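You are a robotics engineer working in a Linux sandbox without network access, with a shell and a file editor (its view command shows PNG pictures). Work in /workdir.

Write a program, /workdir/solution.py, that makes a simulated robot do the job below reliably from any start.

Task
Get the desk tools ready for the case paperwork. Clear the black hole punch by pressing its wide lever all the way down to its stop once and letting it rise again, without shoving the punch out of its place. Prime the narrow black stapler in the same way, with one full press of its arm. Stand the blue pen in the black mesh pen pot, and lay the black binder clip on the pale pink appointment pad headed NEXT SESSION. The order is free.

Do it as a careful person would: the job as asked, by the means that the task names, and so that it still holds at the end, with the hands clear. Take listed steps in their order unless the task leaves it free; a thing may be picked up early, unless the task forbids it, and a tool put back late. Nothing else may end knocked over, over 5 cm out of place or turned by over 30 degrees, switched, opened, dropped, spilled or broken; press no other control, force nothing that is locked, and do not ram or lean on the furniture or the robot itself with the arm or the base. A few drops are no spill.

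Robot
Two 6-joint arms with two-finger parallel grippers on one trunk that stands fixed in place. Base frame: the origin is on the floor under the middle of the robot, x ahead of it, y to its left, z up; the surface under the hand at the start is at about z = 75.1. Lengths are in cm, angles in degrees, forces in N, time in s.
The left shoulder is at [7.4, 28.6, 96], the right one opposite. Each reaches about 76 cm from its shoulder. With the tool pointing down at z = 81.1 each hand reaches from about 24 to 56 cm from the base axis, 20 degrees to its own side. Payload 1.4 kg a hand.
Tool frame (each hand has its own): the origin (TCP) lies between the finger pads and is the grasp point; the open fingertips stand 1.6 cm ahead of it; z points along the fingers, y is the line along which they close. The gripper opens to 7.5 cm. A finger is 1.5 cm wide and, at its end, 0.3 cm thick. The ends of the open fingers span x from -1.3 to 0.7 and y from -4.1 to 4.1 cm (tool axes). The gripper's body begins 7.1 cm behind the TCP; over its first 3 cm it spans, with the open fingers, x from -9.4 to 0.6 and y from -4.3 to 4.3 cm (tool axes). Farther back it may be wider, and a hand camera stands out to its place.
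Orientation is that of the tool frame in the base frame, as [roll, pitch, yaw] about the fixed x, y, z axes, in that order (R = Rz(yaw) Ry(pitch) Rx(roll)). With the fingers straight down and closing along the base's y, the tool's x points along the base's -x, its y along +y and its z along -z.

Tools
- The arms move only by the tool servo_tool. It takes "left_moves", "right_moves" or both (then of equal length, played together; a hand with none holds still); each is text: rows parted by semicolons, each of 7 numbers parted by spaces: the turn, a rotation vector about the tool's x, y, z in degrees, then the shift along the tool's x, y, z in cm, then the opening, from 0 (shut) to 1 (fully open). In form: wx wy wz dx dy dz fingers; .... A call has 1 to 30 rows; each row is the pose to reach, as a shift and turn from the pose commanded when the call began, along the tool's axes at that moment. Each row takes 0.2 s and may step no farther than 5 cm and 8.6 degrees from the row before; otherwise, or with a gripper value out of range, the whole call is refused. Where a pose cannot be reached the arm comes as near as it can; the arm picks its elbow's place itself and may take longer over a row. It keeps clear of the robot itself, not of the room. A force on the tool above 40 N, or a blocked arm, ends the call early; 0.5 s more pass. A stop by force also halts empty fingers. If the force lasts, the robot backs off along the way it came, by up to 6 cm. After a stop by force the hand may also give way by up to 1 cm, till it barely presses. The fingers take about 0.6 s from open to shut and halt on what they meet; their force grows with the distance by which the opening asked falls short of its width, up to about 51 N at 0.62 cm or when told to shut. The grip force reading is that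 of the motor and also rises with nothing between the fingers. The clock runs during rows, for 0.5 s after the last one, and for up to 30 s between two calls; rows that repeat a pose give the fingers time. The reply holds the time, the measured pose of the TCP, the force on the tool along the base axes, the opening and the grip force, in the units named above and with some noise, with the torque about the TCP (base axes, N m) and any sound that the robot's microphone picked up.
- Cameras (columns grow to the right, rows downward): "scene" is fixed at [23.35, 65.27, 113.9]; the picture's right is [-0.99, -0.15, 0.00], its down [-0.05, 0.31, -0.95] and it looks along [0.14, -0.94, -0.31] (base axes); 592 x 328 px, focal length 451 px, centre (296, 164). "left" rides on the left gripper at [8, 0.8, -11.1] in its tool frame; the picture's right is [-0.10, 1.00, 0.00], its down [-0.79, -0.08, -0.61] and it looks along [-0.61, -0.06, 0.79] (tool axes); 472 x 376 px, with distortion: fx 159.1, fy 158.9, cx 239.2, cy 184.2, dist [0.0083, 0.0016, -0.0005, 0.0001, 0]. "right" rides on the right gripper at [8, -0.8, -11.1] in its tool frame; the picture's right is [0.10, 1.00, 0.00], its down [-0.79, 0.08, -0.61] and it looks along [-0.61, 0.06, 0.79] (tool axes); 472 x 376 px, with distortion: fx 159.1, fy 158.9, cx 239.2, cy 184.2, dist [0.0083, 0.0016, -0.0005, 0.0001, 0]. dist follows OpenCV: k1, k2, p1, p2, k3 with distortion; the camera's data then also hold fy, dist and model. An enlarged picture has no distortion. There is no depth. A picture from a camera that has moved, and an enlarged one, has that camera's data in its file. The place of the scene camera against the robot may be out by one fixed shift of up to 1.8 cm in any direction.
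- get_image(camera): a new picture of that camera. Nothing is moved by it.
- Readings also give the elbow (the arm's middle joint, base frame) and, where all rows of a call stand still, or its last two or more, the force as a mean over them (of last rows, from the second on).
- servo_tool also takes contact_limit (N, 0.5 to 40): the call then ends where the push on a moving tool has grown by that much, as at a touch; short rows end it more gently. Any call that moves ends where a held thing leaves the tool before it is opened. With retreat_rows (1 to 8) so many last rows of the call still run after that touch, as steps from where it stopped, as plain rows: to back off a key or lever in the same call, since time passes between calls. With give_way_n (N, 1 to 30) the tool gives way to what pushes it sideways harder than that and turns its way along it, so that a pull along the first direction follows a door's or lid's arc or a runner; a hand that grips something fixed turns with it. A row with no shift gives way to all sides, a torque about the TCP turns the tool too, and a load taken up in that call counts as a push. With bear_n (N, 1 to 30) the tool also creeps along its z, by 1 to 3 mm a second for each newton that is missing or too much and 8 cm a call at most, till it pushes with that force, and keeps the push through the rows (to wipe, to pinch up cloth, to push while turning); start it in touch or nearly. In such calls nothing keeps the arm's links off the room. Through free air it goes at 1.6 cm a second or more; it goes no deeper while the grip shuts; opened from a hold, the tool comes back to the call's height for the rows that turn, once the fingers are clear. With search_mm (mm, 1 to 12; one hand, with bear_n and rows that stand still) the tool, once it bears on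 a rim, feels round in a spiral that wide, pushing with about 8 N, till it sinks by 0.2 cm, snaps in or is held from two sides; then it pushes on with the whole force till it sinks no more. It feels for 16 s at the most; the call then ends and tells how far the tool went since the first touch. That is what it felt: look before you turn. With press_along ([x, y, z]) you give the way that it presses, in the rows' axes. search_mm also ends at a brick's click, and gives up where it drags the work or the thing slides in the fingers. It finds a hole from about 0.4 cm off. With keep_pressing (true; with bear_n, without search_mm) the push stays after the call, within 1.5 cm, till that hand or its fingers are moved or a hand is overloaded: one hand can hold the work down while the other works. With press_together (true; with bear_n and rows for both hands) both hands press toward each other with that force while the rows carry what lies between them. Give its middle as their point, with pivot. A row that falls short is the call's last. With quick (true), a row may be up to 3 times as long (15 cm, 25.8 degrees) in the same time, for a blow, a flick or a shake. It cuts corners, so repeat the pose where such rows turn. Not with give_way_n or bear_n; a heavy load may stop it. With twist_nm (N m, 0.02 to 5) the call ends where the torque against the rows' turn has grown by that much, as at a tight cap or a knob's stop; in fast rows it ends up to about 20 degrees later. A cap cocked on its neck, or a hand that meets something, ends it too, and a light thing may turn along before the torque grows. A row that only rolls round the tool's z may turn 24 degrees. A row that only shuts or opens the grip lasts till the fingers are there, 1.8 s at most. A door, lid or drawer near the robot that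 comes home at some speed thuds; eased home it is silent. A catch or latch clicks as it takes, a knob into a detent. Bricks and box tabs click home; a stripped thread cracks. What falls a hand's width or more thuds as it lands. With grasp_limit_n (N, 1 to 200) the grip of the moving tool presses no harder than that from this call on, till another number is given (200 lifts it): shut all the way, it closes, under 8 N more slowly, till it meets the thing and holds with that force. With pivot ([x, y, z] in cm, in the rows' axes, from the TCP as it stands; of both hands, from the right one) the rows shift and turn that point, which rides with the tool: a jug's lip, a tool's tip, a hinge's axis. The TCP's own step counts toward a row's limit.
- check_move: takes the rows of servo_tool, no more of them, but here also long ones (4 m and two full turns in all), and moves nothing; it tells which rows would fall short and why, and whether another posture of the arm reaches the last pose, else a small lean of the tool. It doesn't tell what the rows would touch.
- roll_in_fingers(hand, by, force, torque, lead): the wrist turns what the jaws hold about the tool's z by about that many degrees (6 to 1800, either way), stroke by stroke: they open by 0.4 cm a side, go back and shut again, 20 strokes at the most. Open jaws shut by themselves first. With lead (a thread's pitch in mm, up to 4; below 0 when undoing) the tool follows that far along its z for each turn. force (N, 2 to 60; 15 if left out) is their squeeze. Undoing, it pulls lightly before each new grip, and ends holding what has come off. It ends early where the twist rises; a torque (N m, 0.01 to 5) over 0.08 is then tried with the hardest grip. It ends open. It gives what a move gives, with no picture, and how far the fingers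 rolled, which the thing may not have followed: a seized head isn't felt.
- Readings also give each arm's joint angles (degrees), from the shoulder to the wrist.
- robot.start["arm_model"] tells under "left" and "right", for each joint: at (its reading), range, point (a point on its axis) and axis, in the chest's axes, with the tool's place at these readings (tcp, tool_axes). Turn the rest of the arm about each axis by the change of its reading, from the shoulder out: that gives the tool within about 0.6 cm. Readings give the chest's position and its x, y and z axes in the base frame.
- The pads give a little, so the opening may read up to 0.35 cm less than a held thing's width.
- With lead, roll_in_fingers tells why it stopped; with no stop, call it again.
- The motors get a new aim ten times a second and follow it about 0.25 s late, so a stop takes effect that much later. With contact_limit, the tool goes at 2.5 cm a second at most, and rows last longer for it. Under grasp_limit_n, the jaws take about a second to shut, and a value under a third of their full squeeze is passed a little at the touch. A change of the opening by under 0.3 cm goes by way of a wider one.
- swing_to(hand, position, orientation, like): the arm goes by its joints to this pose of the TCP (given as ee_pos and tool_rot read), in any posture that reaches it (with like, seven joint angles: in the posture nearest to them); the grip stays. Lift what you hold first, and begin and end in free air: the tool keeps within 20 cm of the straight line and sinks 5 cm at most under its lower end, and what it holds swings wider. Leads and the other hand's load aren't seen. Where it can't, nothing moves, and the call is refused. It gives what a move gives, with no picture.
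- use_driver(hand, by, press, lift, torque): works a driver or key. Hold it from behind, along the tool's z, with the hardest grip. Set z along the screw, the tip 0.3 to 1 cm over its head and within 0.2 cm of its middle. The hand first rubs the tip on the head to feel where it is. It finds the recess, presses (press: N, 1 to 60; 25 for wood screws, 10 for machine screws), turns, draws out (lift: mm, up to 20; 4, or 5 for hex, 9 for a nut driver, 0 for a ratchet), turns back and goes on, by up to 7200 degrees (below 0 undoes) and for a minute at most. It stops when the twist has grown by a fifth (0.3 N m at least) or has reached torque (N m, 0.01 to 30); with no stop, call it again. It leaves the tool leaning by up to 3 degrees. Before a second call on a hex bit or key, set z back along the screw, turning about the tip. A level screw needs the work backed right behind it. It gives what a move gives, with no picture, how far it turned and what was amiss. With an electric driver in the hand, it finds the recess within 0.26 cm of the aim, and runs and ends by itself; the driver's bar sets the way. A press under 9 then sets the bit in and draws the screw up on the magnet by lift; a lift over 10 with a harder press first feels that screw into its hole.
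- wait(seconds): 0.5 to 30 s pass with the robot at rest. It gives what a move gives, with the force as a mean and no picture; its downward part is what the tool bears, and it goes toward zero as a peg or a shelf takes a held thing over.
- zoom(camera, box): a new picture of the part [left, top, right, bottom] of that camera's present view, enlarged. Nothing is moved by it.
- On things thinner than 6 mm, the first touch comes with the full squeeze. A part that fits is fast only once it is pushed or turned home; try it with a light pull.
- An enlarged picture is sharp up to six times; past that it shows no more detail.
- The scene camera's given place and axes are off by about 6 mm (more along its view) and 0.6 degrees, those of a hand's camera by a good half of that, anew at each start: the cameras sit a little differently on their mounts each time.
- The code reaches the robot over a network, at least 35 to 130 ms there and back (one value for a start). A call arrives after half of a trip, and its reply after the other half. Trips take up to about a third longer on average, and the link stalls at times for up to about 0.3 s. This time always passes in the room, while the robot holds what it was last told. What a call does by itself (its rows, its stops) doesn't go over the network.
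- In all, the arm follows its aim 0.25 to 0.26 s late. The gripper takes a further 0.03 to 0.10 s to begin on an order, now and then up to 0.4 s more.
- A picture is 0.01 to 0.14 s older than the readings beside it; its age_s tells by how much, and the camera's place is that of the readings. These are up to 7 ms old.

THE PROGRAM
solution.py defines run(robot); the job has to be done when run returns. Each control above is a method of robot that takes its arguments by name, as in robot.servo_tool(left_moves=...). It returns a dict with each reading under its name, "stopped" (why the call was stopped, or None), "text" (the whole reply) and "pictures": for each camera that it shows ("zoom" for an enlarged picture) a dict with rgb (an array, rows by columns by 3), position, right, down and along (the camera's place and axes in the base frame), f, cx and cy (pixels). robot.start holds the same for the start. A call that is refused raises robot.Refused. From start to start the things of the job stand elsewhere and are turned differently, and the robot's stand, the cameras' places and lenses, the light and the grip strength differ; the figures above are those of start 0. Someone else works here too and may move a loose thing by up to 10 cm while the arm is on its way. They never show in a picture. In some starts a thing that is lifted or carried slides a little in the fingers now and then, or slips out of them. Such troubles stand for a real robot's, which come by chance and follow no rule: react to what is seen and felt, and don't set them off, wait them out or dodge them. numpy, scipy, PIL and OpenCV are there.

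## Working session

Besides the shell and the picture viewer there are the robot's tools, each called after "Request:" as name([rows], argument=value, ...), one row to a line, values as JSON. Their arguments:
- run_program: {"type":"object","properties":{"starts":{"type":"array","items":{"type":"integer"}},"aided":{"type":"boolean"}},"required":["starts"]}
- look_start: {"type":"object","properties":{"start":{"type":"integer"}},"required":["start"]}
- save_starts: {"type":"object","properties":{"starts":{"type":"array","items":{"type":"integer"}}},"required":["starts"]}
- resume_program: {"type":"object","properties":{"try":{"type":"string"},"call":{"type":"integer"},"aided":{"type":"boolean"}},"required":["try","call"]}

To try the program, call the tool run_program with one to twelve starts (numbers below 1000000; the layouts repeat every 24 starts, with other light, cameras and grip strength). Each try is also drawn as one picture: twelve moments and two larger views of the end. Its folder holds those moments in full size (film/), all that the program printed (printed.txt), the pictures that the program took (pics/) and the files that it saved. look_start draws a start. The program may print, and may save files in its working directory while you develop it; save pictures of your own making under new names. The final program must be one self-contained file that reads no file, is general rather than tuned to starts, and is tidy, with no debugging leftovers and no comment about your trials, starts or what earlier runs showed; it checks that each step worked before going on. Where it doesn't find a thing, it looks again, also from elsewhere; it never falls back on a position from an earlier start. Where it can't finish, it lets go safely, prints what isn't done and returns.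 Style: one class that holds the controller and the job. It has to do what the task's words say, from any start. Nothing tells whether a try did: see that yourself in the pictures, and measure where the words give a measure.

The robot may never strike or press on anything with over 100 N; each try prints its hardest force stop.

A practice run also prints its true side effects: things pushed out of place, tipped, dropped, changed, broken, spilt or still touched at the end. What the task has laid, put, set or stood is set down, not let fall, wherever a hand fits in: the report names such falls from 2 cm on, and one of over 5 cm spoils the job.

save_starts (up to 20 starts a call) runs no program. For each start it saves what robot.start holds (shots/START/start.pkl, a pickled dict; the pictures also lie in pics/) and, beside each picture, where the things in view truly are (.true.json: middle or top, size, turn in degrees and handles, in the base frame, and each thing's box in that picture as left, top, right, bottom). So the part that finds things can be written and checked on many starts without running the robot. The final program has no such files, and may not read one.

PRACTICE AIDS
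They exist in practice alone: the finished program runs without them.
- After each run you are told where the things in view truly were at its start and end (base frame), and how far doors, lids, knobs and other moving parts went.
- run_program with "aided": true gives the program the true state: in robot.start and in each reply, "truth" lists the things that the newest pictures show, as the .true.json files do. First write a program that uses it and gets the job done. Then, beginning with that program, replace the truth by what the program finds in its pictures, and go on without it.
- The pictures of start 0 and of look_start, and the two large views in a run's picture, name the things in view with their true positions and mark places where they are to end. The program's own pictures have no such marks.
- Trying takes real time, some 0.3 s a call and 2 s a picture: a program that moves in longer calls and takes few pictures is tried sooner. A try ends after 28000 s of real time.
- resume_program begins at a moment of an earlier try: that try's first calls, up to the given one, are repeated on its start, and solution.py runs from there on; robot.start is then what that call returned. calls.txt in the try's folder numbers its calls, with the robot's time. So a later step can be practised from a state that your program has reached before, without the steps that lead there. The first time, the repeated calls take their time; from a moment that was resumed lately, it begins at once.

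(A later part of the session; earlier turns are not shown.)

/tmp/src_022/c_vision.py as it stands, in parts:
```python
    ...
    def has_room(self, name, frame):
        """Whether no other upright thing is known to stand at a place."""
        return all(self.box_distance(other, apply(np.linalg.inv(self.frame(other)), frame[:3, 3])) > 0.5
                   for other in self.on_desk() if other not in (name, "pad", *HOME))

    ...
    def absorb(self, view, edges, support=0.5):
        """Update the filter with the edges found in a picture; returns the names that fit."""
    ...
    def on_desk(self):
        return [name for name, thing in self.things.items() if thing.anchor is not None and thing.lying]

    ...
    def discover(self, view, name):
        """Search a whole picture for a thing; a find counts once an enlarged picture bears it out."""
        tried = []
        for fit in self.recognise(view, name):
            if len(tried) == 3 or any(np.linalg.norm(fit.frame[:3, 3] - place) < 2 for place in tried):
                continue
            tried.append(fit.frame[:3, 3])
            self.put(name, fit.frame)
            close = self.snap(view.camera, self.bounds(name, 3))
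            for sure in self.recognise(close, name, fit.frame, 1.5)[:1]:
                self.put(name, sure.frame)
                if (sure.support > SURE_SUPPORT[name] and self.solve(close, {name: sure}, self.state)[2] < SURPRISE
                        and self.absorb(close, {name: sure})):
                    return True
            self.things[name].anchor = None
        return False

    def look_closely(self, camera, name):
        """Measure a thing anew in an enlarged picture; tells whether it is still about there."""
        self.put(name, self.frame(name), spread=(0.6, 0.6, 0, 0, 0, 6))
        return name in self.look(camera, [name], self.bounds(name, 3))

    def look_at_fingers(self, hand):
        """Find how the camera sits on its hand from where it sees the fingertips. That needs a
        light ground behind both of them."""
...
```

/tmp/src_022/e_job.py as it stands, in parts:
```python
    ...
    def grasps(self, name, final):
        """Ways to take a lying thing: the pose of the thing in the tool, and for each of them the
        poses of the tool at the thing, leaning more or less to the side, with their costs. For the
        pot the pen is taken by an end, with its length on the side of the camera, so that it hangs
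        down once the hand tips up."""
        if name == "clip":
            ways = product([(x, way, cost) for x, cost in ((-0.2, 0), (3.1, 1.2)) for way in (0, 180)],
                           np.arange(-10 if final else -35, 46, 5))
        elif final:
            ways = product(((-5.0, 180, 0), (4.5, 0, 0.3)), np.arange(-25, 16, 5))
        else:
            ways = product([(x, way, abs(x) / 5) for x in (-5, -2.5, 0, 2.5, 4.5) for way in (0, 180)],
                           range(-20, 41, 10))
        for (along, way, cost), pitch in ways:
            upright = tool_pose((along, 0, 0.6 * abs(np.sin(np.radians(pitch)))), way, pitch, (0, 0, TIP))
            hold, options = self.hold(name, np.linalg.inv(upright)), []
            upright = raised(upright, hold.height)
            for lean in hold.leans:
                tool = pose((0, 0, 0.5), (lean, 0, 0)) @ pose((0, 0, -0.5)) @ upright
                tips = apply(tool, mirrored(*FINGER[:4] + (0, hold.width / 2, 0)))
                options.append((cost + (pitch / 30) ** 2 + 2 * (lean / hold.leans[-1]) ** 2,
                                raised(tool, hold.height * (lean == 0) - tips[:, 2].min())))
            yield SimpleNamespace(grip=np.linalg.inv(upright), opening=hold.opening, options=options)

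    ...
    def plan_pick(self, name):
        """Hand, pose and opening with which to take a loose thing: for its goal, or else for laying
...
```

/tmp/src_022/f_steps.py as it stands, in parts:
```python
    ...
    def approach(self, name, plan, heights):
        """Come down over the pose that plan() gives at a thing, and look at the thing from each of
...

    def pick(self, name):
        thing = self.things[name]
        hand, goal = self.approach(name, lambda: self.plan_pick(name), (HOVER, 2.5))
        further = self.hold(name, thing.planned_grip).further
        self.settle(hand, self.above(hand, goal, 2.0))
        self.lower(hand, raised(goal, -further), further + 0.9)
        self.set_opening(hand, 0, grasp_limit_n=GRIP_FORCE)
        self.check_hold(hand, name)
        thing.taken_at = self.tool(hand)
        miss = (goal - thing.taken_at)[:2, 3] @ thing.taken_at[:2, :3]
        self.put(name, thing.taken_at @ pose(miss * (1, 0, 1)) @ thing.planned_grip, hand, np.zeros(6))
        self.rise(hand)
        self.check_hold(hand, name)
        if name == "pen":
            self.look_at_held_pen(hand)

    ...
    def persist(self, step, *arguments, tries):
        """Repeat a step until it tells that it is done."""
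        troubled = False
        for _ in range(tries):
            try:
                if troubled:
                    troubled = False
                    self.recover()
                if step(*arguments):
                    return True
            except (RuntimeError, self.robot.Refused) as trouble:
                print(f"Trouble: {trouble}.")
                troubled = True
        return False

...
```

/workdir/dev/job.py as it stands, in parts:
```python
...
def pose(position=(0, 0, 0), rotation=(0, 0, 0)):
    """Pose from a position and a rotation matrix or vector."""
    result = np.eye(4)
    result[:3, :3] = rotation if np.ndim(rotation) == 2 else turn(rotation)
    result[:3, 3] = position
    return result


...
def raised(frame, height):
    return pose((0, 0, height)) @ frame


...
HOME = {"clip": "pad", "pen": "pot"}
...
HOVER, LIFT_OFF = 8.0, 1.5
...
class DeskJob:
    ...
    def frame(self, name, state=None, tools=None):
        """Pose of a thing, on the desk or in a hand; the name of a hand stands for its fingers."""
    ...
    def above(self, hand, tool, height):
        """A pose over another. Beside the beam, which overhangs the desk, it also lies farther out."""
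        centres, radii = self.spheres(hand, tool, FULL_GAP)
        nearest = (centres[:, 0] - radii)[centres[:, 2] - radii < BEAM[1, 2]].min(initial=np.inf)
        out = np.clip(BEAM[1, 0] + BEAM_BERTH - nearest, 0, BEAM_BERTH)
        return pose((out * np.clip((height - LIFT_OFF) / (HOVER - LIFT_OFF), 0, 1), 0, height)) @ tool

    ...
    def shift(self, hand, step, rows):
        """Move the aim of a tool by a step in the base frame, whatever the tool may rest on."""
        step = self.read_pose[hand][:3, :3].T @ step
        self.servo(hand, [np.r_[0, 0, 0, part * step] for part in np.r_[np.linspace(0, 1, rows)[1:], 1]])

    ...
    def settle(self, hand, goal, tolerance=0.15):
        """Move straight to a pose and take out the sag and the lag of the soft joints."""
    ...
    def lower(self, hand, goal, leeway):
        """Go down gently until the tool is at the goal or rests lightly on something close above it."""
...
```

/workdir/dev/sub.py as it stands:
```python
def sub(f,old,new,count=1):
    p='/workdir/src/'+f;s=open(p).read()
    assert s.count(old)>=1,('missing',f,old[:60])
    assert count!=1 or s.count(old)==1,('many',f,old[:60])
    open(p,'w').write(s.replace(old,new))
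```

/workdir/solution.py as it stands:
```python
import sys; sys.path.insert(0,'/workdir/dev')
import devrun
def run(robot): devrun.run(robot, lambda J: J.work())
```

View /workdir/view/a.png

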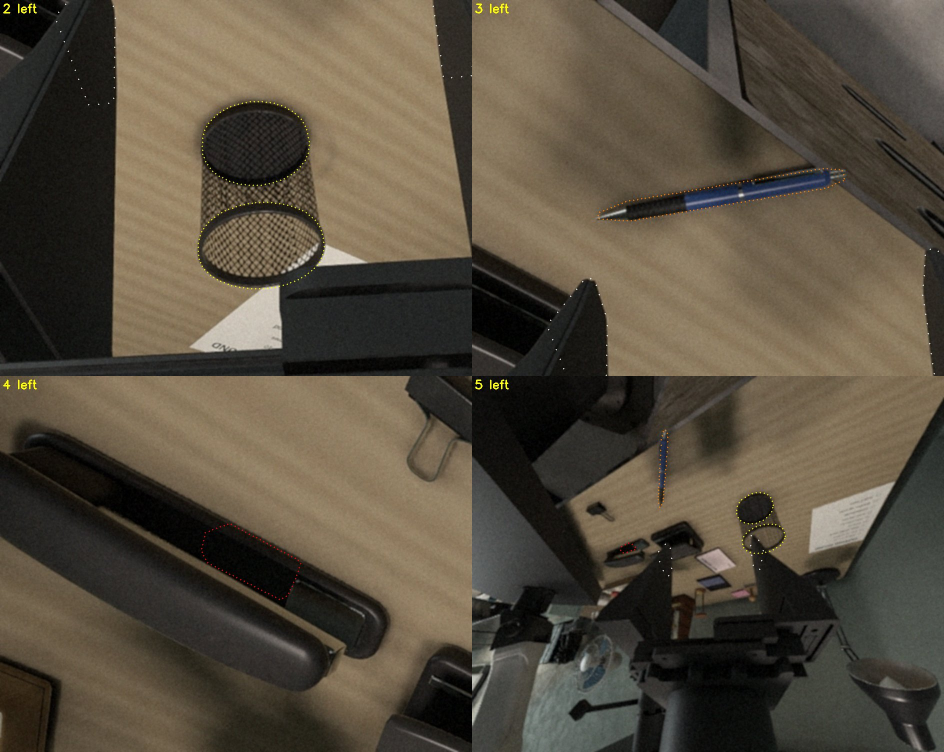

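```bash
cd /workdir/dev && python3 - <<'EOF'
from sub import sub
sub('c_vision.py','''                        and self.absorb(close, {name: sure})):
                    return True
            self.things[name].anchor = None
        return False
''','''                        and self.absorb(close, {name: sure})):
                    self.drop_lookalikes()
                    return True
            self.things[name].anchor = None
        return False

    def drop_lookalikes(self):
        """Forget a small thing that turns out to be a part of a larger one."""
        for name in HOME:
            if name in self.on_desk() and not self.has_room(name, self.frame(name)):
                self.things[name].anchor = None
''')
sub('e_job.py','''                tool = pose((0, 0, 0.5), (lean, 0, 0)) @ pose((0, 0, -0.5)) @ upright
''','''                tool = pose(rotation=(lean, 0, 0)) @ upright
''')
sub('f_steps.py','''    def pick(self, name):
        thing = self.things[name]
        hand, goal = self.approach(name, lambda: self.plan_pick(name), (HOVER, 2.5))
        further = self.hold(name, thing.planned_grip).further
        self.settle(hand, self.above(hand, goal, 2.0))
        self.lower(hand, raised(goal, -further), further + 0.9)
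''','''    def pick(self, name):
        """Take a thing from the desk. A leaning hand follows down, as its lower finger rises in shutting."""
        thing = self.things[name]
        hand, goal = self.approach(name, lambda: self.plan_pick(name), (HOVER, 2.5))
        hold, lean = self.hold(name, thing.planned_grip), abs(goal[2, 1])
        self.settle(hand, self.above(hand, goal, 2.0))
        self.lower(hand, raised(goal, -hold.further), hold.further + 0.9)
        if lean > 0.1:
            self.shift(hand, (0, 0, lean * (hold.width - hold.opening)), 3)
''')
EOF
bash build.sh; grep -n "def look(self" -A 10 job.py; (OMP_NUM_THREADS=1 timeout 550 python3 dry.py 0 12 > /tmp/a.txt 2>&1 & OMP_NUM_THREADS=1 timeout 550 python3 dry.py 12 24 > /tmp/b.txt 2>&1; wait); cat /tmp/a.txt /tmp/b.txt | cut -c1-150 | paste -sd'|'
```

```text
737:    def look(self, camera, wanted=(), points=None):
738-        """Take a picture and learn from it. The wanted things are searched for if they are not
739-        where they were. Returns the names of the things seen."""
740-        view = self.snap(camera, points)
741-        seen = self.learn(view, wanted, MOVED_RADIUS if points is None else 4)
742-        seen |= {name for name in wanted if self.things[name].anchor is None and self.discover(view, name)}
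743-        if points is None and camera in SIDE and len(seen) > 1:
744-            self.map_bare_desk(view)
745-        return seen
746-
747-    def discover(self, view, name):
0 L0  3s  |1 L1  4s  |2 L2  3s  |3 L3  3s  |4 L4  6s  |5 L5  3s  |6 L6  3s  |7 L7  4s  |8 L8  3s  |9 L9  11s aside(pen,l) |10 L10  4s  |11 L11  3s  |12 L12  8s aside(pen,l) |13 L13  61s aside(clip,l) |14 L14  3s  |15 L15  11s aside(clip,l) |16 L16  13s aside(clip,r) |17 L17  3s  |18 L18  3s  |19 L19  3s  |20 L20  3s  |21 L21  4s  |22 L22  3s  |23 L23  3s  
```

```bash
cd /workdir/dev && python3 - <<'EOF'
from sub import sub
sub('c_vision.py','''                    self.drop_lookalikes()
''','''                    self.drop_lookalikes(name)
''')
sub('c_vision.py','''    def drop_lookalikes(self):
        """Forget a small thing that turns out to be a part of a larger one."""
        for name in HOME:
            if name in self.on_desk() and not self.has_room(name, self.frame(name)):
''','''    def drop_lookalikes(self, found):
        """Forget a small thing that turns out to be a part of a larger one which has been found."""
        for name in HOME:
            if found not in HOME and name in self.on_desk() and not self.has_room(name, self.frame(name)):
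''')
sub('f_steps.py','except (RuntimeError, self.robot.Refused) as trouble:','except (RuntimeError, ValueError, cv2.error, self.robot.Refused) as trouble:')
EOF
bash build.sh; cp sol_dev.py ../solution.py
```

```text
(no output)
```

Request:
run_program(starts=[297,321,345,268,288,266], aided=true)

```text
start 297: the program ran to its end; ended at 284 s after 167 calls; force stops 0; side effects: none; picture: runs/024_start297/film.png
truly, at the start (base frame, cm): hole punch lever middle [46.6, -2.1, 80.9], turned to -0.0 degrees (shut 0.0, open 16.0); stapler arm middle [33.7, -11.6, 79.2], turned to -0.0 degrees (shut 0.0, open 9.0); pen middle [62.9, 20.9, 75.6], turned -150.0 degrees; pen pot top [49.9, 14.3, 75.5], turned -19.0 degrees; binder clip middle [36.1, 6.0, 75.9], turned -178.0 degrees; appointment pad middle [64.1, -7.0, 75.5], turned -32.0 degrees; stapler middle [33.8, -11.5, 76.7], turned -135.0 degrees; pen pot middle [49.9, 14.3, 80.0], turned -19.0 degrees; hole punch middle [47.4, -2.8, 77.0], turned -135.0 degrees; green tapping pad middle [30.4, -37.5, 79.4], slid to -0.0 (shut 0.0, open 0.6); yellow tapping pad middle [25.5, -42.4, 79.4], slid to -0.0 (shut 0.0, open 0.6); counter pointer middle [33.5, -43.9, 78.9], turned to 0.0 degrees (shut 0.0, open 243.0); tap counter middle [28.3, -45.3, 76.9], turned -135.0 degrees
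truly, at the end (base frame, cm): hole punch lever middle [46.7, -2.1, 80.9], turned to -0.0 degrees (shut 0.0, open 16.0); stapler arm middle [33.7, -11.6, 79.2], turned to -0.0 degrees (shut 0.0, open 9.0); pen middle [50.4, 14.5, 81.4], turned 166.0 degrees; pen pot top [49.9, 14.3, 75.5], turned -19.0 degrees; binder clip middle [63.5, -7.8, 76.8], turned 114.0 degrees; appointment pad middle [64.1, -7.0, 75.5], turned -32.0 degrees; yellow tapping pad middle [25.5, -42.4, 79.4], slid to -0.0 (shut 0.0, open 0.6); green tapping pad middle [30.4, -37.5, 79.4], slid to -0.0 (shut 0.0, open 0.6); counter pointer middle [33.5, -43.9, 78.9], turned to 0.0 degrees (shut 0.0, open 243.0); red tapping pad middle [20.5, -47.4, 79.4], slid to -0.0 (shut 0.0, open 0.6); zero button middle [26.5, -51.0, 79.3], slid to -0.0 (shut 0.0, open 0.6); tap counter middle [28.3, -45.3, 76.9], turned -135.0 degrees; dial middle [13.8, -55.5, 79.9], turned to 0.0 degrees (shut 0.0, open 355.0); kitchen timer middle [13.8, -55.5, 76.8], turned -135.0 degrees; metronome catch middle [43.7, -57.0, 77.9], slid to 2.8 (shut 0.0, open 2.8); index card middle [29.0, -61.5, 75.2], turned -133.0 degrees
truly, parts that move: hole punch lever turns from 0 (shut) to 16 (open) degrees: -0 at the start, -0 to 16 on the way, -0 at the end; stapler arm turns from 0 (shut) to 9 (open) degrees: -0 at the start, -0 to 9 on the way, -0 at the end; green tapping pad slides from 0 (shut) to 6 (open) mm: -0 at the start, -0 to -0 on the way, -0 at the end; yellow tapping pad slides from 0 (shut) to 6 (open) mm: -0 at the start, -0 to -0 on the way, -0 at the end; counter pointer turns from 0 (shut) to 243 (open) degrees: 0 at the start, 0 to 0 on the way, 0 at the end; top desk drawer slides from 0 (shut) to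 400 (open) mm: 0 at the start, 0 to 0 on the way, 0 at the end; red tapping pad slides from 0 (shut) to 6 (open) mm: -0 at the start, -0 to -0 on the way, -0 at the end; zero button slides from 0 (shut) to 6 (open) mm: -0 at the start, -0 to -0 on the way, -0 at the end

start 321: the program ran to its end; ended at 302 s after 167 calls; force stops 0; side effects: none; picture: runs/024_start321/film.png
truly, at the start (base frame, cm): hole punch lever middle [46.6, -2.1, 80.9], turned to -0.0 degrees (shut 0.0, open 16.0); stapler arm middle [33.7, -11.5, 79.2], turned to -0.0 degrees (shut 0.0, open 9.0); pen middle [62.9, 20.9, 75.6], turned -150.0 degrees; pen pot top [49.9, 14.3, 75.5], turned -18.0 degrees; binder clip middle [36.1, 6.0, 75.9], turned -178.0 degrees; appointment pad middle [64.1, -7.0, 75.5], turned -32.0 degrees; yellow tapping pad middle [25.5, -42.4, 79.4], slid to -0.0 (shut 0.0, open 0.6); zero button middle [26.5, -51.0, 79.3], slid to -0.0 (shut 0.0, open 0.6); counter pointer middle [33.5, -43.9, 78.9], turned to 0.0 degrees (shut 0.0, open 243.0); green tapping pad middle [30.4, -37.5, 79.4], slid to -0.0 (shut 0.0, open 0.6); red tapping pad middle [20.5, -47.4, 79.4], slid to -0.0 (shut 0.0, open 0.6); tap counter middle [28.3, -45.2, 76.9], turned -135.0 degrees; dial middle [13.8, -55.5, 79.9], turned to 0.0 degrees (shut 0.0, open 355.0); pen pot middle [49.9, 14.3, 80.0], turned -18.0 degrees; kitchen timer middle [13.8, -55.5, 76.8], turned -135.0 degrees; metronome catch middle [43.7, -57.0, 77.9], slid to 2.8 (shut 0.0, open 2.8)
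truly, at the end (base frame, cm): hole punch lever middle [46.7, -2.1, 80.9], turned to -0.0 degrees (shut 0.0, open 16.0); stapler arm middle [33.7, -11.5, 79.2], turned to -0.0 degrees (shut 0.0, open 9.0); pen middle [50.0, 13.6, 81.4], turned 142.0 degrees; pen pot top [49.9, 14.3, 75.5], turned -18.0 degrees; binder clip middle [63.4, -7.8, 76.8], turned 112.0 degrees; appointment pad middle [64.1, -7.0, 75.5], turned -32.0 degrees; yellow tapping pad middle [25.5, -42.4, 79.4], slid to -0.0 (shut 0.0, open 0.6); green tapping pad middle [30.4, -37.5, 79.4], slid to -0.0 (shut 0.0, open 0.6); counter pointer middle [33.5, -43.9, 78.9], turned to 0.0 degrees (shut 0.0, open 243.0); red tapping pad middle [20.5, -47.4, 79.4], slid to -0.0 (shut 0.0, open 0.6); zero button middle [26.5, -51.0, 79.3], slid to -0.0 (shut 0.0, open 0.6); tap counter middle [28.3, -45.2, 76.9], turned -135.0 degrees; dial middle [13.8, -55.5, 79.9], turned to 0.0 degrees (shut 0.0, open 355.0); kitchen timer middle [13.8, -55.5, 76.8], turned -135.0 degrees; index card middle [29.0, -61.5, 75.2], turned -133.0 degrees; metronome rod middle [46.2, -57.5, 78.6], turned to -0.0 degrees (shut -34.0, open 34.0)
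truly, parts that move: hole punch lever turns from 0 (shut) to 16 (open) degrees: -0 at the start, -0 to 16 on the way, -0 at the end; stapler arm turns from 0 (shut) to 9 (open) degrees: -0 at the start, -0 to 9 on the way, -0 at the end; yellow tapping pad slides from 0 (shut) to 6 (open) mm: -0 at the start, -0 to -0 on the way, -0 at the end; zero button slides from 0 (shut) to 6 (open) mm: -0 at the start, -0 to -0 on the way, -0 at the end; counter pointer turns from 0 (shut) to 243 (open) degrees: 0 at the start, 0 to 0 on the way, 0 at the end; green tapping pad slides from 0 (shut) to 6 (open) mm: -0 at the start, -0 to -0 on the way, -0 at the end; red tapping pad slides from 0 (shut) to 6 (open) mm: -0 at the start, -0 to -0 on the way, -0 at the end; dial turns from 0 (shut) to 355 (open) degrees: 0 at the start, 0 to 0 on the way, 0 at the end

start 345: the program ran to its end; ended at 317 s after 171 calls; force stops 0; side effects: none; picture: runs/024_start345/film.png
truly, at the start (base frame, cm): hole punch lever middle [46.6, -2.1, 80.9], turned to -0.0 degrees (shut 0.0, open 16.0); stapler arm middle [33.7, -11.5, 79.2], turned to -0.0 degrees (shut 0.0, open 9.0); pen middle [62.9, 20.9, 75.6], turned -150.0 degrees; pen pot top [49.9, 14.3, 75.5], turned -18.0 degrees; binder clip middle [36.1, 6.0, 75.9], turned -178.0 degrees; appointment pad middle [64.1, -7.0, 75.5], turned -32.0 degrees; stapler middle [33.8, -11.4, 76.7], turned -135.0 degrees; pen pot middle [49.9, 14.3, 80.0], turned -18.0 degrees; hole punch middle [47.4, -2.8, 77.0], turned -135.0 degrees; green tapping pad middle [30.4, -37.5, 79.4], slid to -0.0 (shut 0.0, open 0.6); yellow tapping pad middle [25.5, -42.4, 79.4], slid to -0.0 (shut 0.0, open 0.6); counter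 pointer middle [33.5, -43.9, 78.9], turned to 0.0 degrees (shut 0.0, open 243.0); tap counter middle [28.3, -45.2, 76.9], turned -135.0 degrees; red tapping pad middle [20.5, -47.4, 79.4], slid to -0.0 (shut 0.0, open 0.6); ink pad middle [65.2, -25.8, 75.7], turned -135.0 degrees
truly, at the end (base frame, cm): hole punch lever middle [46.7, -2.1, 80.9], turned to -0.0 degrees (shut 0.0, open 16.0); stapler arm middle [33.7, -11.5, 79.2], turned to -0.0 degrees (shut 0.0, open 9.0); pen middle [50.4, 14.3, 81.3], turned 159.0 degrees; pen pot top [49.9, 14.3, 75.5], turned -18.0 degrees; binder clip middle [63.4, -8.0, 76.8], turned 113.0 degrees; appointment pad middle [64.1, -7.0, 75.5], turned -32.0 degrees; yellow tapping pad middle [25.5, -42.4, 79.4], slid to -0.0 (shut 0.0, open 0.6); green tapping pad middle [30.4, -37.5, 79.4], slid to -0.0 (shut 0.0, open 0.6); counter pointer middle [33.5, -43.9, 78.9], turned to 0.0 degrees (shut 0.0, open 243.0); red tapping pad middle [20.5, -47.4, 79.4], slid to -0.0 (shut 0.0, open 0.6); zero button middle [26.5, -51.0, 79.3], slid to -0.0 (shut 0.0, open 0.6); tap counter middle [28.3, -45.2, 76.9], turned -135.0 degrees; dial middle [13.8, -55.5, 79.9], turned to 0.0 degrees (shut 0.0, open 355.0); kitchen timer middle [13.8, -55.5, 76.8], turned -135.0 degrees; metronome catch middle [43.7, -57.0, 77.9], slid to 2.8 (shut 0.0, open 2.8); index card middle [29.0, -61.5, 75.2], turned -133.0 degrees
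truly, parts that move: hole punch lever turns from 0 (shut) to 16 (open) degrees: -0 at the start, -0 to 16 on the way, -0 at the end; stapler arm turns from 0 (shut) to 9 (open) degrees: -0 at the start, -0 to 9 on the way, -0 at the end; green tapping pad slides from 0 (shut) to 6 (open) mm: -0 at the start, -0 to -0 on the way, -0 at the end; yellow tapping pad slides from 0 (shut) to 6 (open) mm: -0 at the start, -0 to -0 on the way, -0 at the end; counter pointer turns from 0 (shut) to 243 (open) degrees: 0 at the start, 0 to 0 on the way, 0 at the end; red tapping pad slides from 0 (shut) to 6 (open) mm: -0 at the start, -0 to -0 on the way, -0 at the end; top desk drawer slides from 0 (shut) to 400 (open) mm: 0 at the start, 0 to 0 on the way, 0 at the end; zero button slides from 0 (shut) to 6 (open) mm: -0 at the start, -0 to -0 on the way, -0 at the end

start 268: the program ran to its end; ended at 229 s after 143 calls; force stops 0; side effects: none; picture: runs/024_start268/film.png
truly, at the start (base frame, cm): hole punch lever middle [42.3, -5.9, 80.9], turned to -0.0 degrees (shut 0.0, open 16.0); stapler arm middle [29.3, -15.4, 79.2], turned to -0.0 degrees (shut 0.0, open 9.0); pen middle [53.8, 4.9, 75.6], turned 129.0 degrees; pen pot top [61.9, 9.9, 75.5], turned 131.0 degrees; binder clip middle [39.9, 8.3, 75.9], turned 132.0 degrees; appointment pad middle [62.4, -9.3, 75.5], turned -68.0 degrees; stapler middle [29.4, -15.3, 76.7], turned -135.0 degrees; hole punch middle [43.0, -6.6, 77.0], turned -135.0 degrees; green tapping pad middle [33.9, -41.0, 79.4], slid to -0.0 (shut 0.0, open 0.6); pen pot middle [61.9, 9.9, 80.0], turned 131.0 degrees; yellow tapping pad middle [29.0, -46.0, 79.4], slid to -0.0 (shut 0.0, open 0.6);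 ink pad middle [60.8, -29.7, 75.7], turned -135.0 degrees; counter pointer middle [37.0, -47.4, 78.9], turned to 0.0 degrees (shut 0.0, open 243.0); tap counter middle [31.8, -48.8, 76.9], turned -135.0 degrees; red tapping pad middle [24.0, -50.9, 79.4], slid to -0.0 (shut 0.0, open 0.6)
truly, at the end (base frame, cm): hole punch lever middle [42.3, -5.9, 80.9], turned to -0.0 degrees (shut 0.0, open 16.0); stapler arm middle [29.3, -15.4, 79.2], turned to -0.0 degrees (shut 0.0, open 9.0); pen middle [62.3, 10.4, 81.3], turned -140.0 degrees; pen pot top [61.9, 9.9, 75.5], turned 131.0 degrees; binder clip middle [61.7, -9.7, 76.8], turned 110.0 degrees; appointment pad middle [62.4, -9.3, 75.5], turned -68.0 degrees; green tapping pad middle [33.9, -41.0, 79.4], slid to -0.0 (shut 0.0, open 0.6); yellow tapping pad middle [29.0, -46.0, 79.4], slid to -0.0 (shut 0.0, open 0.6); counter pointer middle [37.0, -47.4, 78.9], turned to 0.0 degrees (shut 0.0, open 243.0); red tapping pad middle [24.0, -50.9, 79.4], slid to -0.0 (shut 0.0, open 0.6); tap counter middle [31.8, -48.8, 76.9], turned -135.0 degrees; zero button middle [30.1, -54.5, 79.3], slid to -0.0 (shut 0.0, open 0.6); dial middle [17.3, -59.0, 79.9], turned to 0.0 degrees (shut 0.0, open 355.0); metronome weight middle [49.6, -61.0, 89.8], slid to -0.0 (shut -3.0, open 2.8); kitchen timer middle [17.3, -59.0, 76.8], turned -135.0 degrees; stapler middle [29.4, -15.3, 76.7], turned -135.0 degrees
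truly, parts that move: hole punch lever turns from 0 (shut) to 16 (open) degrees: -0 at the start, -0 to 16 on the way, -0 at the end; stapler arm turns from 0 (shut) to 9 (open) degrees: -0 at the start, -0 to 9 on the way, -0 at the end; green tapping pad slides from 0 (shut) to 6 (open) mm: -0 at the start, -0 to -0 on the way, -0 at the end; yellow tapping pad slides from 0 (shut) to 6 (open) mm: -0 at the start, -0 to -0 on the way, -0 at the end; counter pointer turns from 0 (shut) to 243 (open) degrees: 0 at the start, 0 to 0 on the way, 0 at the end; red tapping pad slides from 0 (shut) to 6 (open) mm: -0 at the start, -0 to -0 on the way, -0 at the end; top desk drawer slides from 0 (shut) to 400 (open) mm: 0 at the start, 0 to 0 on the way, 0 at the end; zero button slides from 0 (shut) to 6 (open) mm: -0 at the start, -0 to -0 on the way, -0 at the end

start 288: the program ran to its end; ended at 220 s after 140 calls; force stops 0; side effects: none; picture: runs/024_start288/film.png
truly, at the start (base frame, cm): hole punch lever middle [38.4, -10.3, 80.9], turned to -0.0 degrees (shut 0.0, open 16.0); stapler arm middle [25.5, -19.8, 79.2], turned to -0.0 degrees (shut 0.0, open 9.0); pen middle [48.2, 6.7, 75.6], turned -143.0 degrees; pen pot top [55.6, -0.1, 75.5], turned 147.0 degrees; binder clip middle [18.8, -7.5, 75.9], turned 132.0 degrees; appointment pad middle [53.5, -21.8, 75.5], turned -147.0 degrees; stapler middle [25.6, -19.7, 76.7], turned -135.0 degrees; hole punch middle [39.2, -11.0, 77.0], turned -135.0 degrees; green tapping pad middle [30.4, -37.5, 79.4], slid to -0.0 (shut 0.0, open 0.6); yellow tapping pad middle [25.5, -42.4, 79.4], slid to -0.0 (shut 0.0, open 0.6); counter pointer middle [33.5, -43.9, 78.9], turned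 to 0.0 degrees (shut 0.0, open 243.0); pen pot middle [55.6, -0.1, 80.0], turned 147.0 degrees; tap counter middle [28.3, -45.3, 76.9], turned -135.0 degrees; red tapping pad middle [20.5, -47.4, 79.4], slid to -0.0 (shut 0.0, open 0.6); zero button middle [26.5, -51.0, 79.3], slid to -0.0 (shut 0.0, open 0.6); ink pad middle [57.0, -34.0, 75.7], turned -135.0 degrees
truly, at the end (base frame, cm): hole punch lever middle [38.5, -10.3, 80.9], turned to -0.0 degrees (shut 0.0, open 16.0); stapler arm middle [25.5, -19.8, 79.2], turned to -0.0 degrees (shut 0.0, open 9.0); pen middle [56.0, -0.3, 81.3], turned 148.0 degrees; pen pot top [55.7, -0.1, 75.5], turned 147.0 degrees; binder clip middle [53.0, -21.7, 76.8], turned 99.0 degrees; appointment pad middle [53.5, -21.8, 75.5], turned -147.0 degrees; yellow tapping pad middle [25.5, -42.4, 79.4], slid to -0.0 (shut 0.0, open 0.6); green tapping pad middle [30.4, -37.5, 79.4], slid to -0.0 (shut 0.0, open 0.6); counter pointer middle [33.5, -43.9, 78.9], turned to 0.0 degrees (shut 0.0, open 243.0); red tapping pad middle [20.5, -47.4, 79.4], slid to -0.0 (shut 0.0, open 0.6); zero button middle [26.5, -51.0, 79.3], slid to -0.0 (shut 0.0, open 0.6); tap counter middle [28.3, -45.3, 76.9], turned -135.0 degrees; metronome weight middle [46.1, -57.4, 89.8], slid to -0.0 (shut -3.0, open 2.8); dial middle [13.8, -55.5, 79.9], turned to 0.0 degrees (shut 0.0, open 355.0); kitchen timer middle [13.8, -55.5, 76.8], turned -135.0 degrees; stapler middle [25.6, -19.7, 76.7], turned -135.0 degrees
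truly, parts that move: hole punch lever turns from 0 (shut) to 16 (open) degrees: -0 at the start, -0 to 16 on the way, -0 at the end; stapler arm turns from 0 (shut) to 9 (open) degrees: -0 at the start, -0 to 9 on the way, -0 at the end; green tapping pad slides from 0 (shut) to 6 (open) mm: -0 at the start, -0 to -0 on the way, -0 at the end; yellow tapping pad slides from 0 (shut) to 6 (open) mm: -0 at the start, -0 to -0 on the way, -0 at the end; counter pointer turns from 0 (shut) to 243 (open) degrees: 0 at the start, 0 to 0 on the way, 0 at the end; red tapping pad slides from 0 (shut) to 6 (open) mm: -0 at the start, -0 to -0 on the way, -0 at the end; zero button slides from 0 (shut) to 6 (open) mm: -0 at the start, -0 to -0 on the way, -0 at the end; ink pad lid turns from 0 (shut) to 180 (open) degrees: 180 at the start, 180 to 180 on the way, 180 at the end

start 266: the program ran to its end; ended at 302 s after 168 calls; force stops 0; side effects: none; picture: runs/024_start266/film.png
truly, at the start (base frame, cm): hole punch lever middle [38.7, -10.0, 80.9], turned to -0.0 degrees (shut 0.0, open 16.0); stapler arm middle [25.8, -19.5, 79.2], turned to -0.0 degrees (shut 0.0, open 9.0); pen middle [33.5, 6.2, 75.6], turned -88.0 degrees; pen pot top [54.2, 4.7, 75.5], turned -18.0 degrees; binder clip middle [22.1, -6.4, 75.9], turned -140.0 degrees; appointment pad middle [53.7, -18.6, 75.5], turned 141.0 degrees; stapler middle [25.9, -19.4, 76.7], turned -135.0 degrees; green tapping pad middle [30.4, -37.5, 79.4], slid to -0.0 (shut 0.0, open 0.6); hole punch middle [39.5, -10.7, 77.0], turned -135.0 degrees; yellow tapping pad middle [25.5, -42.4, 79.4], slid to -0.0 (shut 0.0, open 0.6); counter pointer middle [33.5, -43.9, 78.9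], turned to 0.0 degrees (shut 0.0, open 243.0); tap counter middle [28.3, -45.3, 76.9], turned -135.0 degrees; pen pot middle [54.2, 4.7, 80.0], turned -18.0 degrees; red tapping pad middle [20.5, -47.4, 79.4], slid to -0.0 (shut 0.0, open 0.6); ink pad middle [57.2, -33.8, 75.7], turned -135.0 degrees; zero button middle [26.5, -51.0, 79.3], slid to -0.0 (shut 0.0, open 0.6)
truly, at the end (base frame, cm): hole punch lever middle [38.7, -10.0, 80.9], turned to -0.0 degrees (shut 0.0, open 16.0); stapler arm middle [25.8, -19.5, 79.2], turned to -0.0 degrees (shut 0.0, open 9.0); pen middle [54.5, 5.2, 81.3], turned -138.0 degrees; pen pot top [54.2, 4.7, 75.5], turned -18.0 degrees; binder clip middle [54.2, -18.3, 76.8], turned -77.0 degrees; appointment pad middle [53.7, -18.6, 75.5], turned 141.0 degrees; yellow tapping pad middle [25.5, -42.4, 79.4], slid to -0.0 (shut 0.0, open 0.6); green tapping pad middle [30.4, -37.5, 79.4], slid to -0.0 (shut 0.0, open 0.6); counter pointer middle [33.5, -43.9, 78.9], turned to 0.0 degrees (shut 0.0, open 243.0); red tapping pad middle [20.5, -47.4, 79.4], slid to -0.0 (shut 0.0, open 0.6); zero button middle [26.5, -51.0, 79.3], slid to -0.0 (shut 0.0, open 0.6); tap counter middle [28.3, -45.3, 76.9], turned -135.0 degrees; metronome weight middle [46.1, -57.4, 89.8], slid to -0.0 (shut -3.0, open 2.8); dial middle [13.8, -55.5, 79.9], turned to 0.0 degrees (shut 0.0, open 355.0); kitchen timer middle [13.8, -55.5, 76.8], turned -135.0 degrees; metronome catch middle [43.7, -57.0, 77.9], slid to 2.8 (shut 0.0, open 2.8)
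truly, parts that move: hole punch lever turns from 0 (shut) to 16 (open) degrees: -0 at the start, -0 to 16 on the way, -0 at the end; stapler arm turns from 0 (shut) to 9 (open) degrees: -0 at the start, -0 to 9 on the way, -0 at the end; green tapping pad slides from 0 (shut) to 6 (open) mm: -0 at the start, -0 to -0 on the way, -0 at the end; yellow tapping pad slides from 0 (shut) to 6 (open) mm: -0 at the start, -0 to -0 on the way, -0 at the end; counter pointer turns from 0 (shut) to 243 (open) degrees: 0 at the start, 0 to 0 on the way, 0 at the end; red tapping pad slides from 0 (shut) to 6 (open) mm: -0 at the start, -0 to -0 on the way, -0 at the end; zero button slides from 0 (shut) to 6 (open) mm: -0 at the start, -0 to -0 on the way, -0 at the end; ink pad lid turns from 0 (shut) to 180 (open) degrees: 180 at the start, 180 to 180 on the way, 180 at the end
```

```bash
cd /workdir/dev; python3 summ.py 024 700; grep -h "true \[" ../runs/024_*/log.txt | uniq | awk '{print $2, $NF}' | paste -sd'|'
```

```text
266(L2): ??pic4 clip 0.70 [4.3 -12.9 5] ??pic5 clip 0.81 [4.3 -12.1 4] sta:r p10 [8 81.26/23] pun:r p10 [11 82.06/20] FIND clip@68 cli:r p-5 l-6 (0.43/8N) [18 82.3]] cli>:r p5 (-0.06/1N) pen:r p5 l-9 (1.04/1N) [5 right] pen>:r p61 pen>:r p79 pen>:r p80 (0.03/3N) cpu23
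268(L4): sta:r p10 [8 81.26/16] pun:r p10 [13 81.84/21] cli:r p25 (-0.04/2N) cli>:r p35 (0.08/2N) pen:r p10 l18 (0.89/3N) [5 right] pen>:r p65 pen>:r p82 pen>:r p83 (0.03/3N) cpu13
288(L0): sta:r p10 [8 81.15/19] pun:r p10 [12 81.98/22] cli:r p-5 l6 (0.4/6N) [19 82.2]] cli>:r p10 (0.13/2N) pen:l p-10 l-18 (0.93/2N) [5 left] pen>:l p61 pen>:l p62 (-0.12/2N) cpu11
297(L9): sta:r p10 [8 81.43/15] pun:r p15 [13 82.11/19] cli:r p20 (0.22/2N) cli>:r p40 (0.21/3N) pen:l p0 l-27 FIND pen@98 pen:l p9 l-27 (0.79/4N) [5 left] SET_ASIDE left@117 (0.1/2N) pen:l p-10 (0.47/3N) pen>:l p66 pen>:l p65 (-0.04/2N) cpu24
321(L9): sta:r p10 [9 81.17/13] pun:r p15 [13 82.02/18] cli:r p20 (0.11/1N) cli>:r p40 (0.14/2N) pen:l p0 l-27 FIND pen@103 pen:l p9 l-27 (0.73/3N) [5 left] SET_ASIDE left@121 (0.51/6N) pen:l p-10 (0.48/4N) pen>:l p67 pen>:l p66 (0.1/3N) cpu33
345(L9): sta:r p10 [9 81.49/15] pun:r p15 [13 82.10/20] cli:r p20 (0.12/2N) cli>:r p40 (0.22/1N) pen:l p0 l-27 FIND pen@106 pen:l p0 l-27 (0.79/3N) [5 left] SET_ASIDE left@124 (0.62/3N) pen:l p-5 (0.43/5N) pen>:l p63 pen>:l p71 (0.01/3N) cpu34
gap 3|1.06 6|1.02 57|1.02 74|3.13 2|1.16 7|1.16 58|1.16 73|gap 2|0.92 20|0.92 77|3.12 3|0.86 20|0.9 59|0.9 83|3.13 2|0.86 17|1.12 52|1.12 83|3.12 2|0.83 13|0.91 37|0.91 73
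```

```bash
cd /workdir; awk 'length>120' dev/job.py | wc -l; cp dev/job.py solution.py; cp dev/job.py /tmp/job_025.py; grep -n "open(\|import\|print(" solution.py
```

```text
0
8:from itertools import chain, islice, product
9:from types import SimpleNamespace
11:import cv2
12:import numpy as np
13:from scipy.spatial.transform import Rotation
1377:            print(f"The {name} has shifted.")
1552:                print(f"Trouble: {trouble}.")
1586:                print(f"Not done: {JOBS[name]}.")
```

Request:
run_program(starts=[400,401,402,403,404,405,406,407,408,409,410,411], aided=false)

```text
start 400: the program ran to its end; ended at 283 s after 164 calls; force stops 0; side effects: none; picture: runs/025_start400/film.png
truly, at the start (base frame, cm): hole punch lever middle [40.2, -8.5, 80.9], turned to -0.0 degrees (shut 0.0, open 16.0); stapler arm middle [27.3, -18.0, 79.2], turned to -0.0 degrees (shut 0.0, open 9.0); pen middle [46.0, 16.2, 75.6], turned 92.0 degrees; pen pot top [52.2, 3.8, 75.5], turned -71.0 degrees; binder clip middle [22.6, -2.5, 75.9], turned -40.0 degrees; appointment pad middle [66.2, -18.8, 75.5], turned -39.0 degrees; stapler middle [27.4, -17.9, 76.7], turned -135.0 degrees; hole punch middle [40.9, -9.3, 77.0], turned -135.0 degrees; green tapping pad middle [30.4, -37.5, 79.4], slid to -0.0 (shut 0.0, open 0.6); yellow tapping pad middle [25.5, -42.4, 79.4], slid to -0.0 (shut 0.0, open 0.6); pen pot middle [52.2, 3.8, 80.0], turned -71.0 degrees; counter pointer middle [33.5, -43.9, 78.9], turned to 0.0 degrees (shut 0.0, open 243.0); tap counter middle [28.3, -45.2, 76.9], turned -135.0 degrees; red tapping pad middle [20.5, -47.4, 79.4], slid to -0.0 (shut 0.0, open 0.6); ink pad middle [58.7, -32.3, 75.7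], turned -135.0 degrees; zero button middle [26.5, -51.0, 79.3], slid to -0.0 (shut 0.0, open 0.6)
truly, at the end (base frame, cm): hole punch lever middle [40.2, -8.5, 80.9], turned to -0.0 degrees (shut 0.0, open 16.0); stapler arm middle [27.3, -18.0, 79.2], turned to -0.0 degrees (shut 0.0, open 9.0); pen middle [52.5, 3.1, 81.4], turned -36.0 degrees; pen pot top [52.2, 3.8, 75.5], turned -71.0 degrees; binder clip middle [66.2, -19.6, 76.8], turned -82.0 degrees; appointment pad middle [66.2, -18.8, 75.5], turned -39.0 degrees; yellow tapping pad middle [25.5, -42.4, 79.4], slid to -0.0 (shut 0.0, open 0.6); green tapping pad middle [30.4, -37.5, 79.4], slid to -0.0 (shut 0.0, open 0.6); counter pointer middle [33.5, -43.9, 78.9], turned to 0.0 degrees (shut 0.0, open 243.0); red tapping pad middle [20.5, -47.4, 79.4], slid to -0.0 (shut 0.0, open 0.6); tap counter middle [28.3, -45.2, 76.9], turned -135.0 degrees; zero button middle [26.5, -51.0, 79.3], slid to -0.0 (shut 0.0, open 0.6); metronome weight middle [46.1, -57.4, 89.8], slid to -0.0 (shut -3.0, open 2.8); dial middle [13.8, -55.5, 79.9], turned to 0.0 degrees (shut 0.0, open 355.0); kitchen timer middle [13.8, -55.5, 76.8], turned -135.0 degrees; metronome catch middle [43.7, -57.0, 77.9], slid to 2.8 (shut 0.0, open 2.8)
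truly, parts that move: hole punch lever turns from 0 (shut) to 16 (open) degrees: -0 at the start, -0 to 16 on the way, -0 at the end; stapler arm turns from 0 (shut) to 9 (open) degrees: -0 at the start, -0 to 9 on the way, -0 at the end; green tapping pad slides from 0 (shut) to 6 (open) mm: -0 at the start, -0 to -0 on the way, -0 at the end; yellow tapping pad slides from 0 (shut) to 6 (open) mm: -0 at the start, -0 to -0 on the way, -0 at the end; counter pointer turns from 0 (shut) to 243 (open) degrees: 0 at the start, 0 to 0 on the way, 0 at the end; red tapping pad slides from 0 (shut) to 6 (open) mm: -0 at the start, -0 to -0 on the way, -0 at the end; zero button slides from 0 (shut) to 6 (open) mm: -0 at the start, -0 to -0 on the way, -0 at the end; ink pad lid turns from 0 (shut) to 180 (open) degrees: 180 at the start, 180 to 180 on the way, 180 at the end

start 401: the program ran to its end; ended at 215 s after 128 calls; force stops 0; side effects: none; picture: runs/025_start401/film.png
truly, at the start (base frame, cm): hole punch lever middle [39.5, -2.2, 80.9], turned to -0.0 degrees (shut 0.0, open 16.0); stapler arm middle [26.6, -11.6, 79.2], turned to -0.0 degrees (shut 0.0, open 9.0); pen middle [46.7, 21.6, 75.6], turned 47.0 degrees; pen pot top [60.2, 15.1, 75.5], turned -179.0 degrees; binder clip middle [21.1, 1.5, 75.9], turned 149.0 degrees; appointment pad middle [45.7, -18.8, 75.5], turned 120.0 degrees; stapler middle [26.7, -11.5, 76.7], turned -135.0 degrees; hole punch middle [40.2, -2.9, 77.0], turned -135.0 degrees; green tapping pad middle [30.4, -30.4, 79.4], slid to -0.0 (shut 0.0, open 0.6); yellow tapping pad middle [25.5, -35.4, 79.4], slid to -0.0 (shut 0.0, open 0.6); counter pointer middle [33.5, -36.8, 78.9],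 turned to 0.0 degrees (shut 0.0, open 243.0); tap counter middle [28.3, -38.2, 76.9], turned -135.0 degrees; pen pot middle [60.2, 15.1, 80.0], turned -179.0 degrees; red tapping pad middle [20.5, -40.3, 79.4], slid to -0.0 (shut 0.0, open 0.6); ink pad middle [58.0, -25.9, 75.7], turned -135.0 degrees; zero button middle [26.5, -43.9, 79.3], slid to -0.0 (shut 0.0, open 0.6)
truly, at the end (base frame, cm): hole punch lever middle [39.5, -2.1, 80.9], turned to -0.0 degrees (shut 0.0, open 16.0); stapler arm middle [26.6, -11.6, 79.2], turned to -0.0 degrees (shut 0.0, open 9.0); pen middle [62.4, 15.1, 82.2], turned 164.0 degrees; pen pot top [60.2, 15.1, 75.5], turned -179.0 degrees; binder clip middle [45.5, -18.8, 76.8], turned 106.0 degrees; appointment pad middle [45.7, -18.8, 75.5], turned 120.0 degrees; zero button middle [26.5, -43.9, 79.3], slid to -0.0 (shut 0.0, open 0.6); yellow tapping pad middle [25.5, -35.4, 79.4], slid to -0.0 (shut 0.0, open 0.6); red tapping pad middle [20.5, -40.3, 79.4], slid to -0.0 (shut 0.0, open 0.6); counter pointer middle [33.5, -36.8, 78.9], turned to 0.0 degrees (shut 0.0, open 243.0); tap counter middle [28.3, -38.2, 76.9], turned -135.0 degrees; green tapping pad middle [30.4, -30.4, 79.4], slid to -0.0 (shut 0.0, open 0.6); metronome weight middle [46.1, -50.3, 89.8], slid to -0.0 (shut -3.0, open 2.8); dial middle [13.8, -48.4, 79.9], turned to 0.0 degrees (shut 0.0, open 355.0); kitchen timer middle [13.8, -48.4, 76.8], turned -135.0 degrees; index card middle [29.0, -54.4, 75.2], turned -133.0 degrees
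truly, parts that move: hole punch lever turns from 0 (shut) to 16 (open) degrees: -0 at the start, -0 to 16 on the way, -0 at the end; stapler arm turns from 0 (shut) to 9 (open) degrees: -0 at the start, -0 to 9 on the way, -0 at the end; green tapping pad slides from 0 (shut) to 6 (open) mm: -0 at the start, -0 to -0 on the way, -0 at the end; yellow tapping pad slides from 0 (shut) to 6 (open) mm: -0 at the start, -0 to -0 on the way, -0 at the end; counter pointer turns from 0 (shut) to 243 (open) degrees: 0 at the start, 0 to 0 on the way, 0 at the end; red tapping pad slides from 0 (shut) to 6 (open) mm: -0 at the start, -0 to -0 on the way, -0 at the end; zero button slides from 0 (shut) to 6 (open) mm: -0 at the start, -0 to -0 on the way, -0 at the end; metronome weight slides from -30 (shut) to 28 (open) mm: -0 at the start, -0 to -0 on the way, -0 at the end

start 402: the program ran to its end; ended at 230 s after 150 calls; force stops 0; side effects: none; picture: runs/025_start402/film.png
truly, at the start (base frame, cm): hole punch lever middle [44.6, -4.1, 80.9], turned to -0.0 degrees (shut 0.0, open 16.0); stapler arm middle [31.6, -13.6, 79.2], turned to -0.0 degrees (shut 0.0, open 9.0); pen middle [53.7, 14.4, 75.6], turned 60.0 degrees; pen pot top [55.4, 2.5, 75.5], turned 126.0 degrees; binder clip middle [27.0, 2.0, 75.9], turned -72.0 degrees; appointment pad middle [52.8, -17.5, 75.5], turned -28.0 degrees; stapler middle [31.7, -13.5, 76.7], turned -135.0 degrees; hole punch middle [45.3, -4.9, 77.0], turned -135.0 degrees; green tapping pad middle [30.4, -37.5, 79.4], slid to -0.0 (shut 0.0, open 0.6); pen pot middle [55.4, 2.5, 80.0], turned 126.0 degrees; yellow tapping pad middle [25.5, -42.4, 79.4], slid to -0.0 (shut 0.0, open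 0.6); counter pointer middle [33.5, -43.9, 78.9], turned to 0.0 degrees (shut 0.0, open 243.0); tap counter middle [28.3, -45.3, 76.9], turned -135.0 degrees; red tapping pad middle [20.5, -47.4, 79.4], slid to -0.0 (shut 0.0, open 0.6); zero button middle [26.5, -51.0, 79.3], slid to -0.0 (shut 0.0, open 0.6); ink pad middle [63.1, -27.9, 75.7], turned -135.0 degrees
truly, at the end (base frame, cm): hole punch lever middle [44.6, -4.1, 80.9], turned to -0.0 degrees (shut 0.0, open 16.0); stapler arm middle [31.7, -13.6, 79.2], turned to -0.0 degrees (shut 0.0, open 9.0); pen middle [57.3, 1.7, 82.1], turned -26.0 degrees; pen pot top [55.5, 2.5, 75.5], turned 126.0 degrees; binder clip middle [52.7, -18.5, 76.8], turned -75.0 degrees; appointment pad middle [52.8, -18.1, 75.5], turned -28.0 degrees; yellow tapping pad middle [25.5, -42.4, 79.4], slid to -0.0 (shut 0.0, open 0.6); green tapping pad middle [30.4, -37.5, 79.4], slid to -0.0 (shut 0.0, open 0.6); counter pointer middle [33.5, -43.9, 78.9], turned to 0.0 degrees (shut 0.0, open 243.0); red tapping pad middle [20.5, -47.4, 79.4], slid to -0.0 (shut 0.0, open 0.6); zero button middle [26.5, -51.0, 79.3], slid to -0.0 (shut 0.0, open 0.6); tap counter middle [28.3, -45.3, 76.9], turned -135.0 degrees; metronome weight middle [46.1, -57.4, 89.8], slid to -0.0 (shut -3.0, open 2.8); dial middle [13.8, -55.5, 79.9], turned to 0.0 degrees (shut 0.0, open 355.0); kitchen timer middle [13.8, -55.5, 76.8], turned -135.0 degrees; index card middle [29.0, -61.5, 75.2], turned -133.0 degrees
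truly, parts that move: hole punch lever turns from 0 (shut) to 16 (open) degrees: -0 at the start, -0 to 16 on the way, -0 at the end; stapler arm turns from 0 (shut) to 9 (open) degrees: -0 at the start, -0 to 9 on the way, -0 at the end; green tapping pad slides from 0 (shut) to 6 (open) mm: -0 at the start, -0 to -0 on the way, -0 at the end; yellow tapping pad slides from 0 (shut) to 6 (open) mm: -0 at the start, -0 to -0 on the way, -0 at the end; counter pointer turns from 0 (shut) to 243 (open) degrees: 0 at the start, 0 to 0 on the way, 0 at the end; red tapping pad slides from 0 (shut) to 6 (open) mm: -0 at the start, -0 to -0 on the way, -0 at the end; zero button slides from 0 (shut) to 6 (open) mm: -0 at the start, -0 to -0 on the way, -0 at the end; top desk drawer slides from 0 (shut) to 400 (open) mm: 0 at the start, 0 to 0 on the way, 0 at the end

start 403: the program ran to its end; ended at 223 s after 139 calls; force stops 0; side effects: none; picture: runs/025_start403/film.png
truly, at the start (base frame, cm): hole punch lever middle [38.4, -17.4, 80.9], turned to -0.0 degrees (shut 0.0, open 16.0); stapler arm middle [25.5, -26.8, 79.2], turned to -0.0 degrees (shut 0.0, open 9.0); pen middle [39.5, -5.2, 75.6], turned 42.0 degrees; pen pot top [52.9, -5.7, 75.5], turned 111.0 degrees; binder clip middle [29.0, -12.0, 75.9], turned -136.0 degrees; appointment pad middle [57.8, -18.8, 75.5], turned -151.0 degrees; hole punch middle [39.2, -18.1, 77.0], turned -135.0 degrees; stapler middle [25.6, -26.7, 76.7], turned -135.0 degrees; green tapping pad middle [30.4, -44.5, 79.4], slid to -0.0 (shut 0.0, open 0.6); yellow tapping pad middle [25.5, -49.5, 79.4], slid to -0.0 (shut 0.0, open 0.6); counter pointer middle [33.5, -50.9, 78.9], turned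 to 0.0 degrees (shut 0.0, open 243.0); pen pot middle [52.9, -5.7, 80.0], turned 111.0 degrees; tap counter middle [28.3, -52.3, 76.9], turned -135.0 degrees; ink pad middle [57.0, -41.1, 75.7], turned -135.0 degrees; red tapping pad middle [20.5, -54.4, 79.4], slid to -0.0 (shut 0.0, open 0.6); zero button middle [26.5, -58.1, 79.3], slid to -0.0 (shut 0.0, open 0.6)
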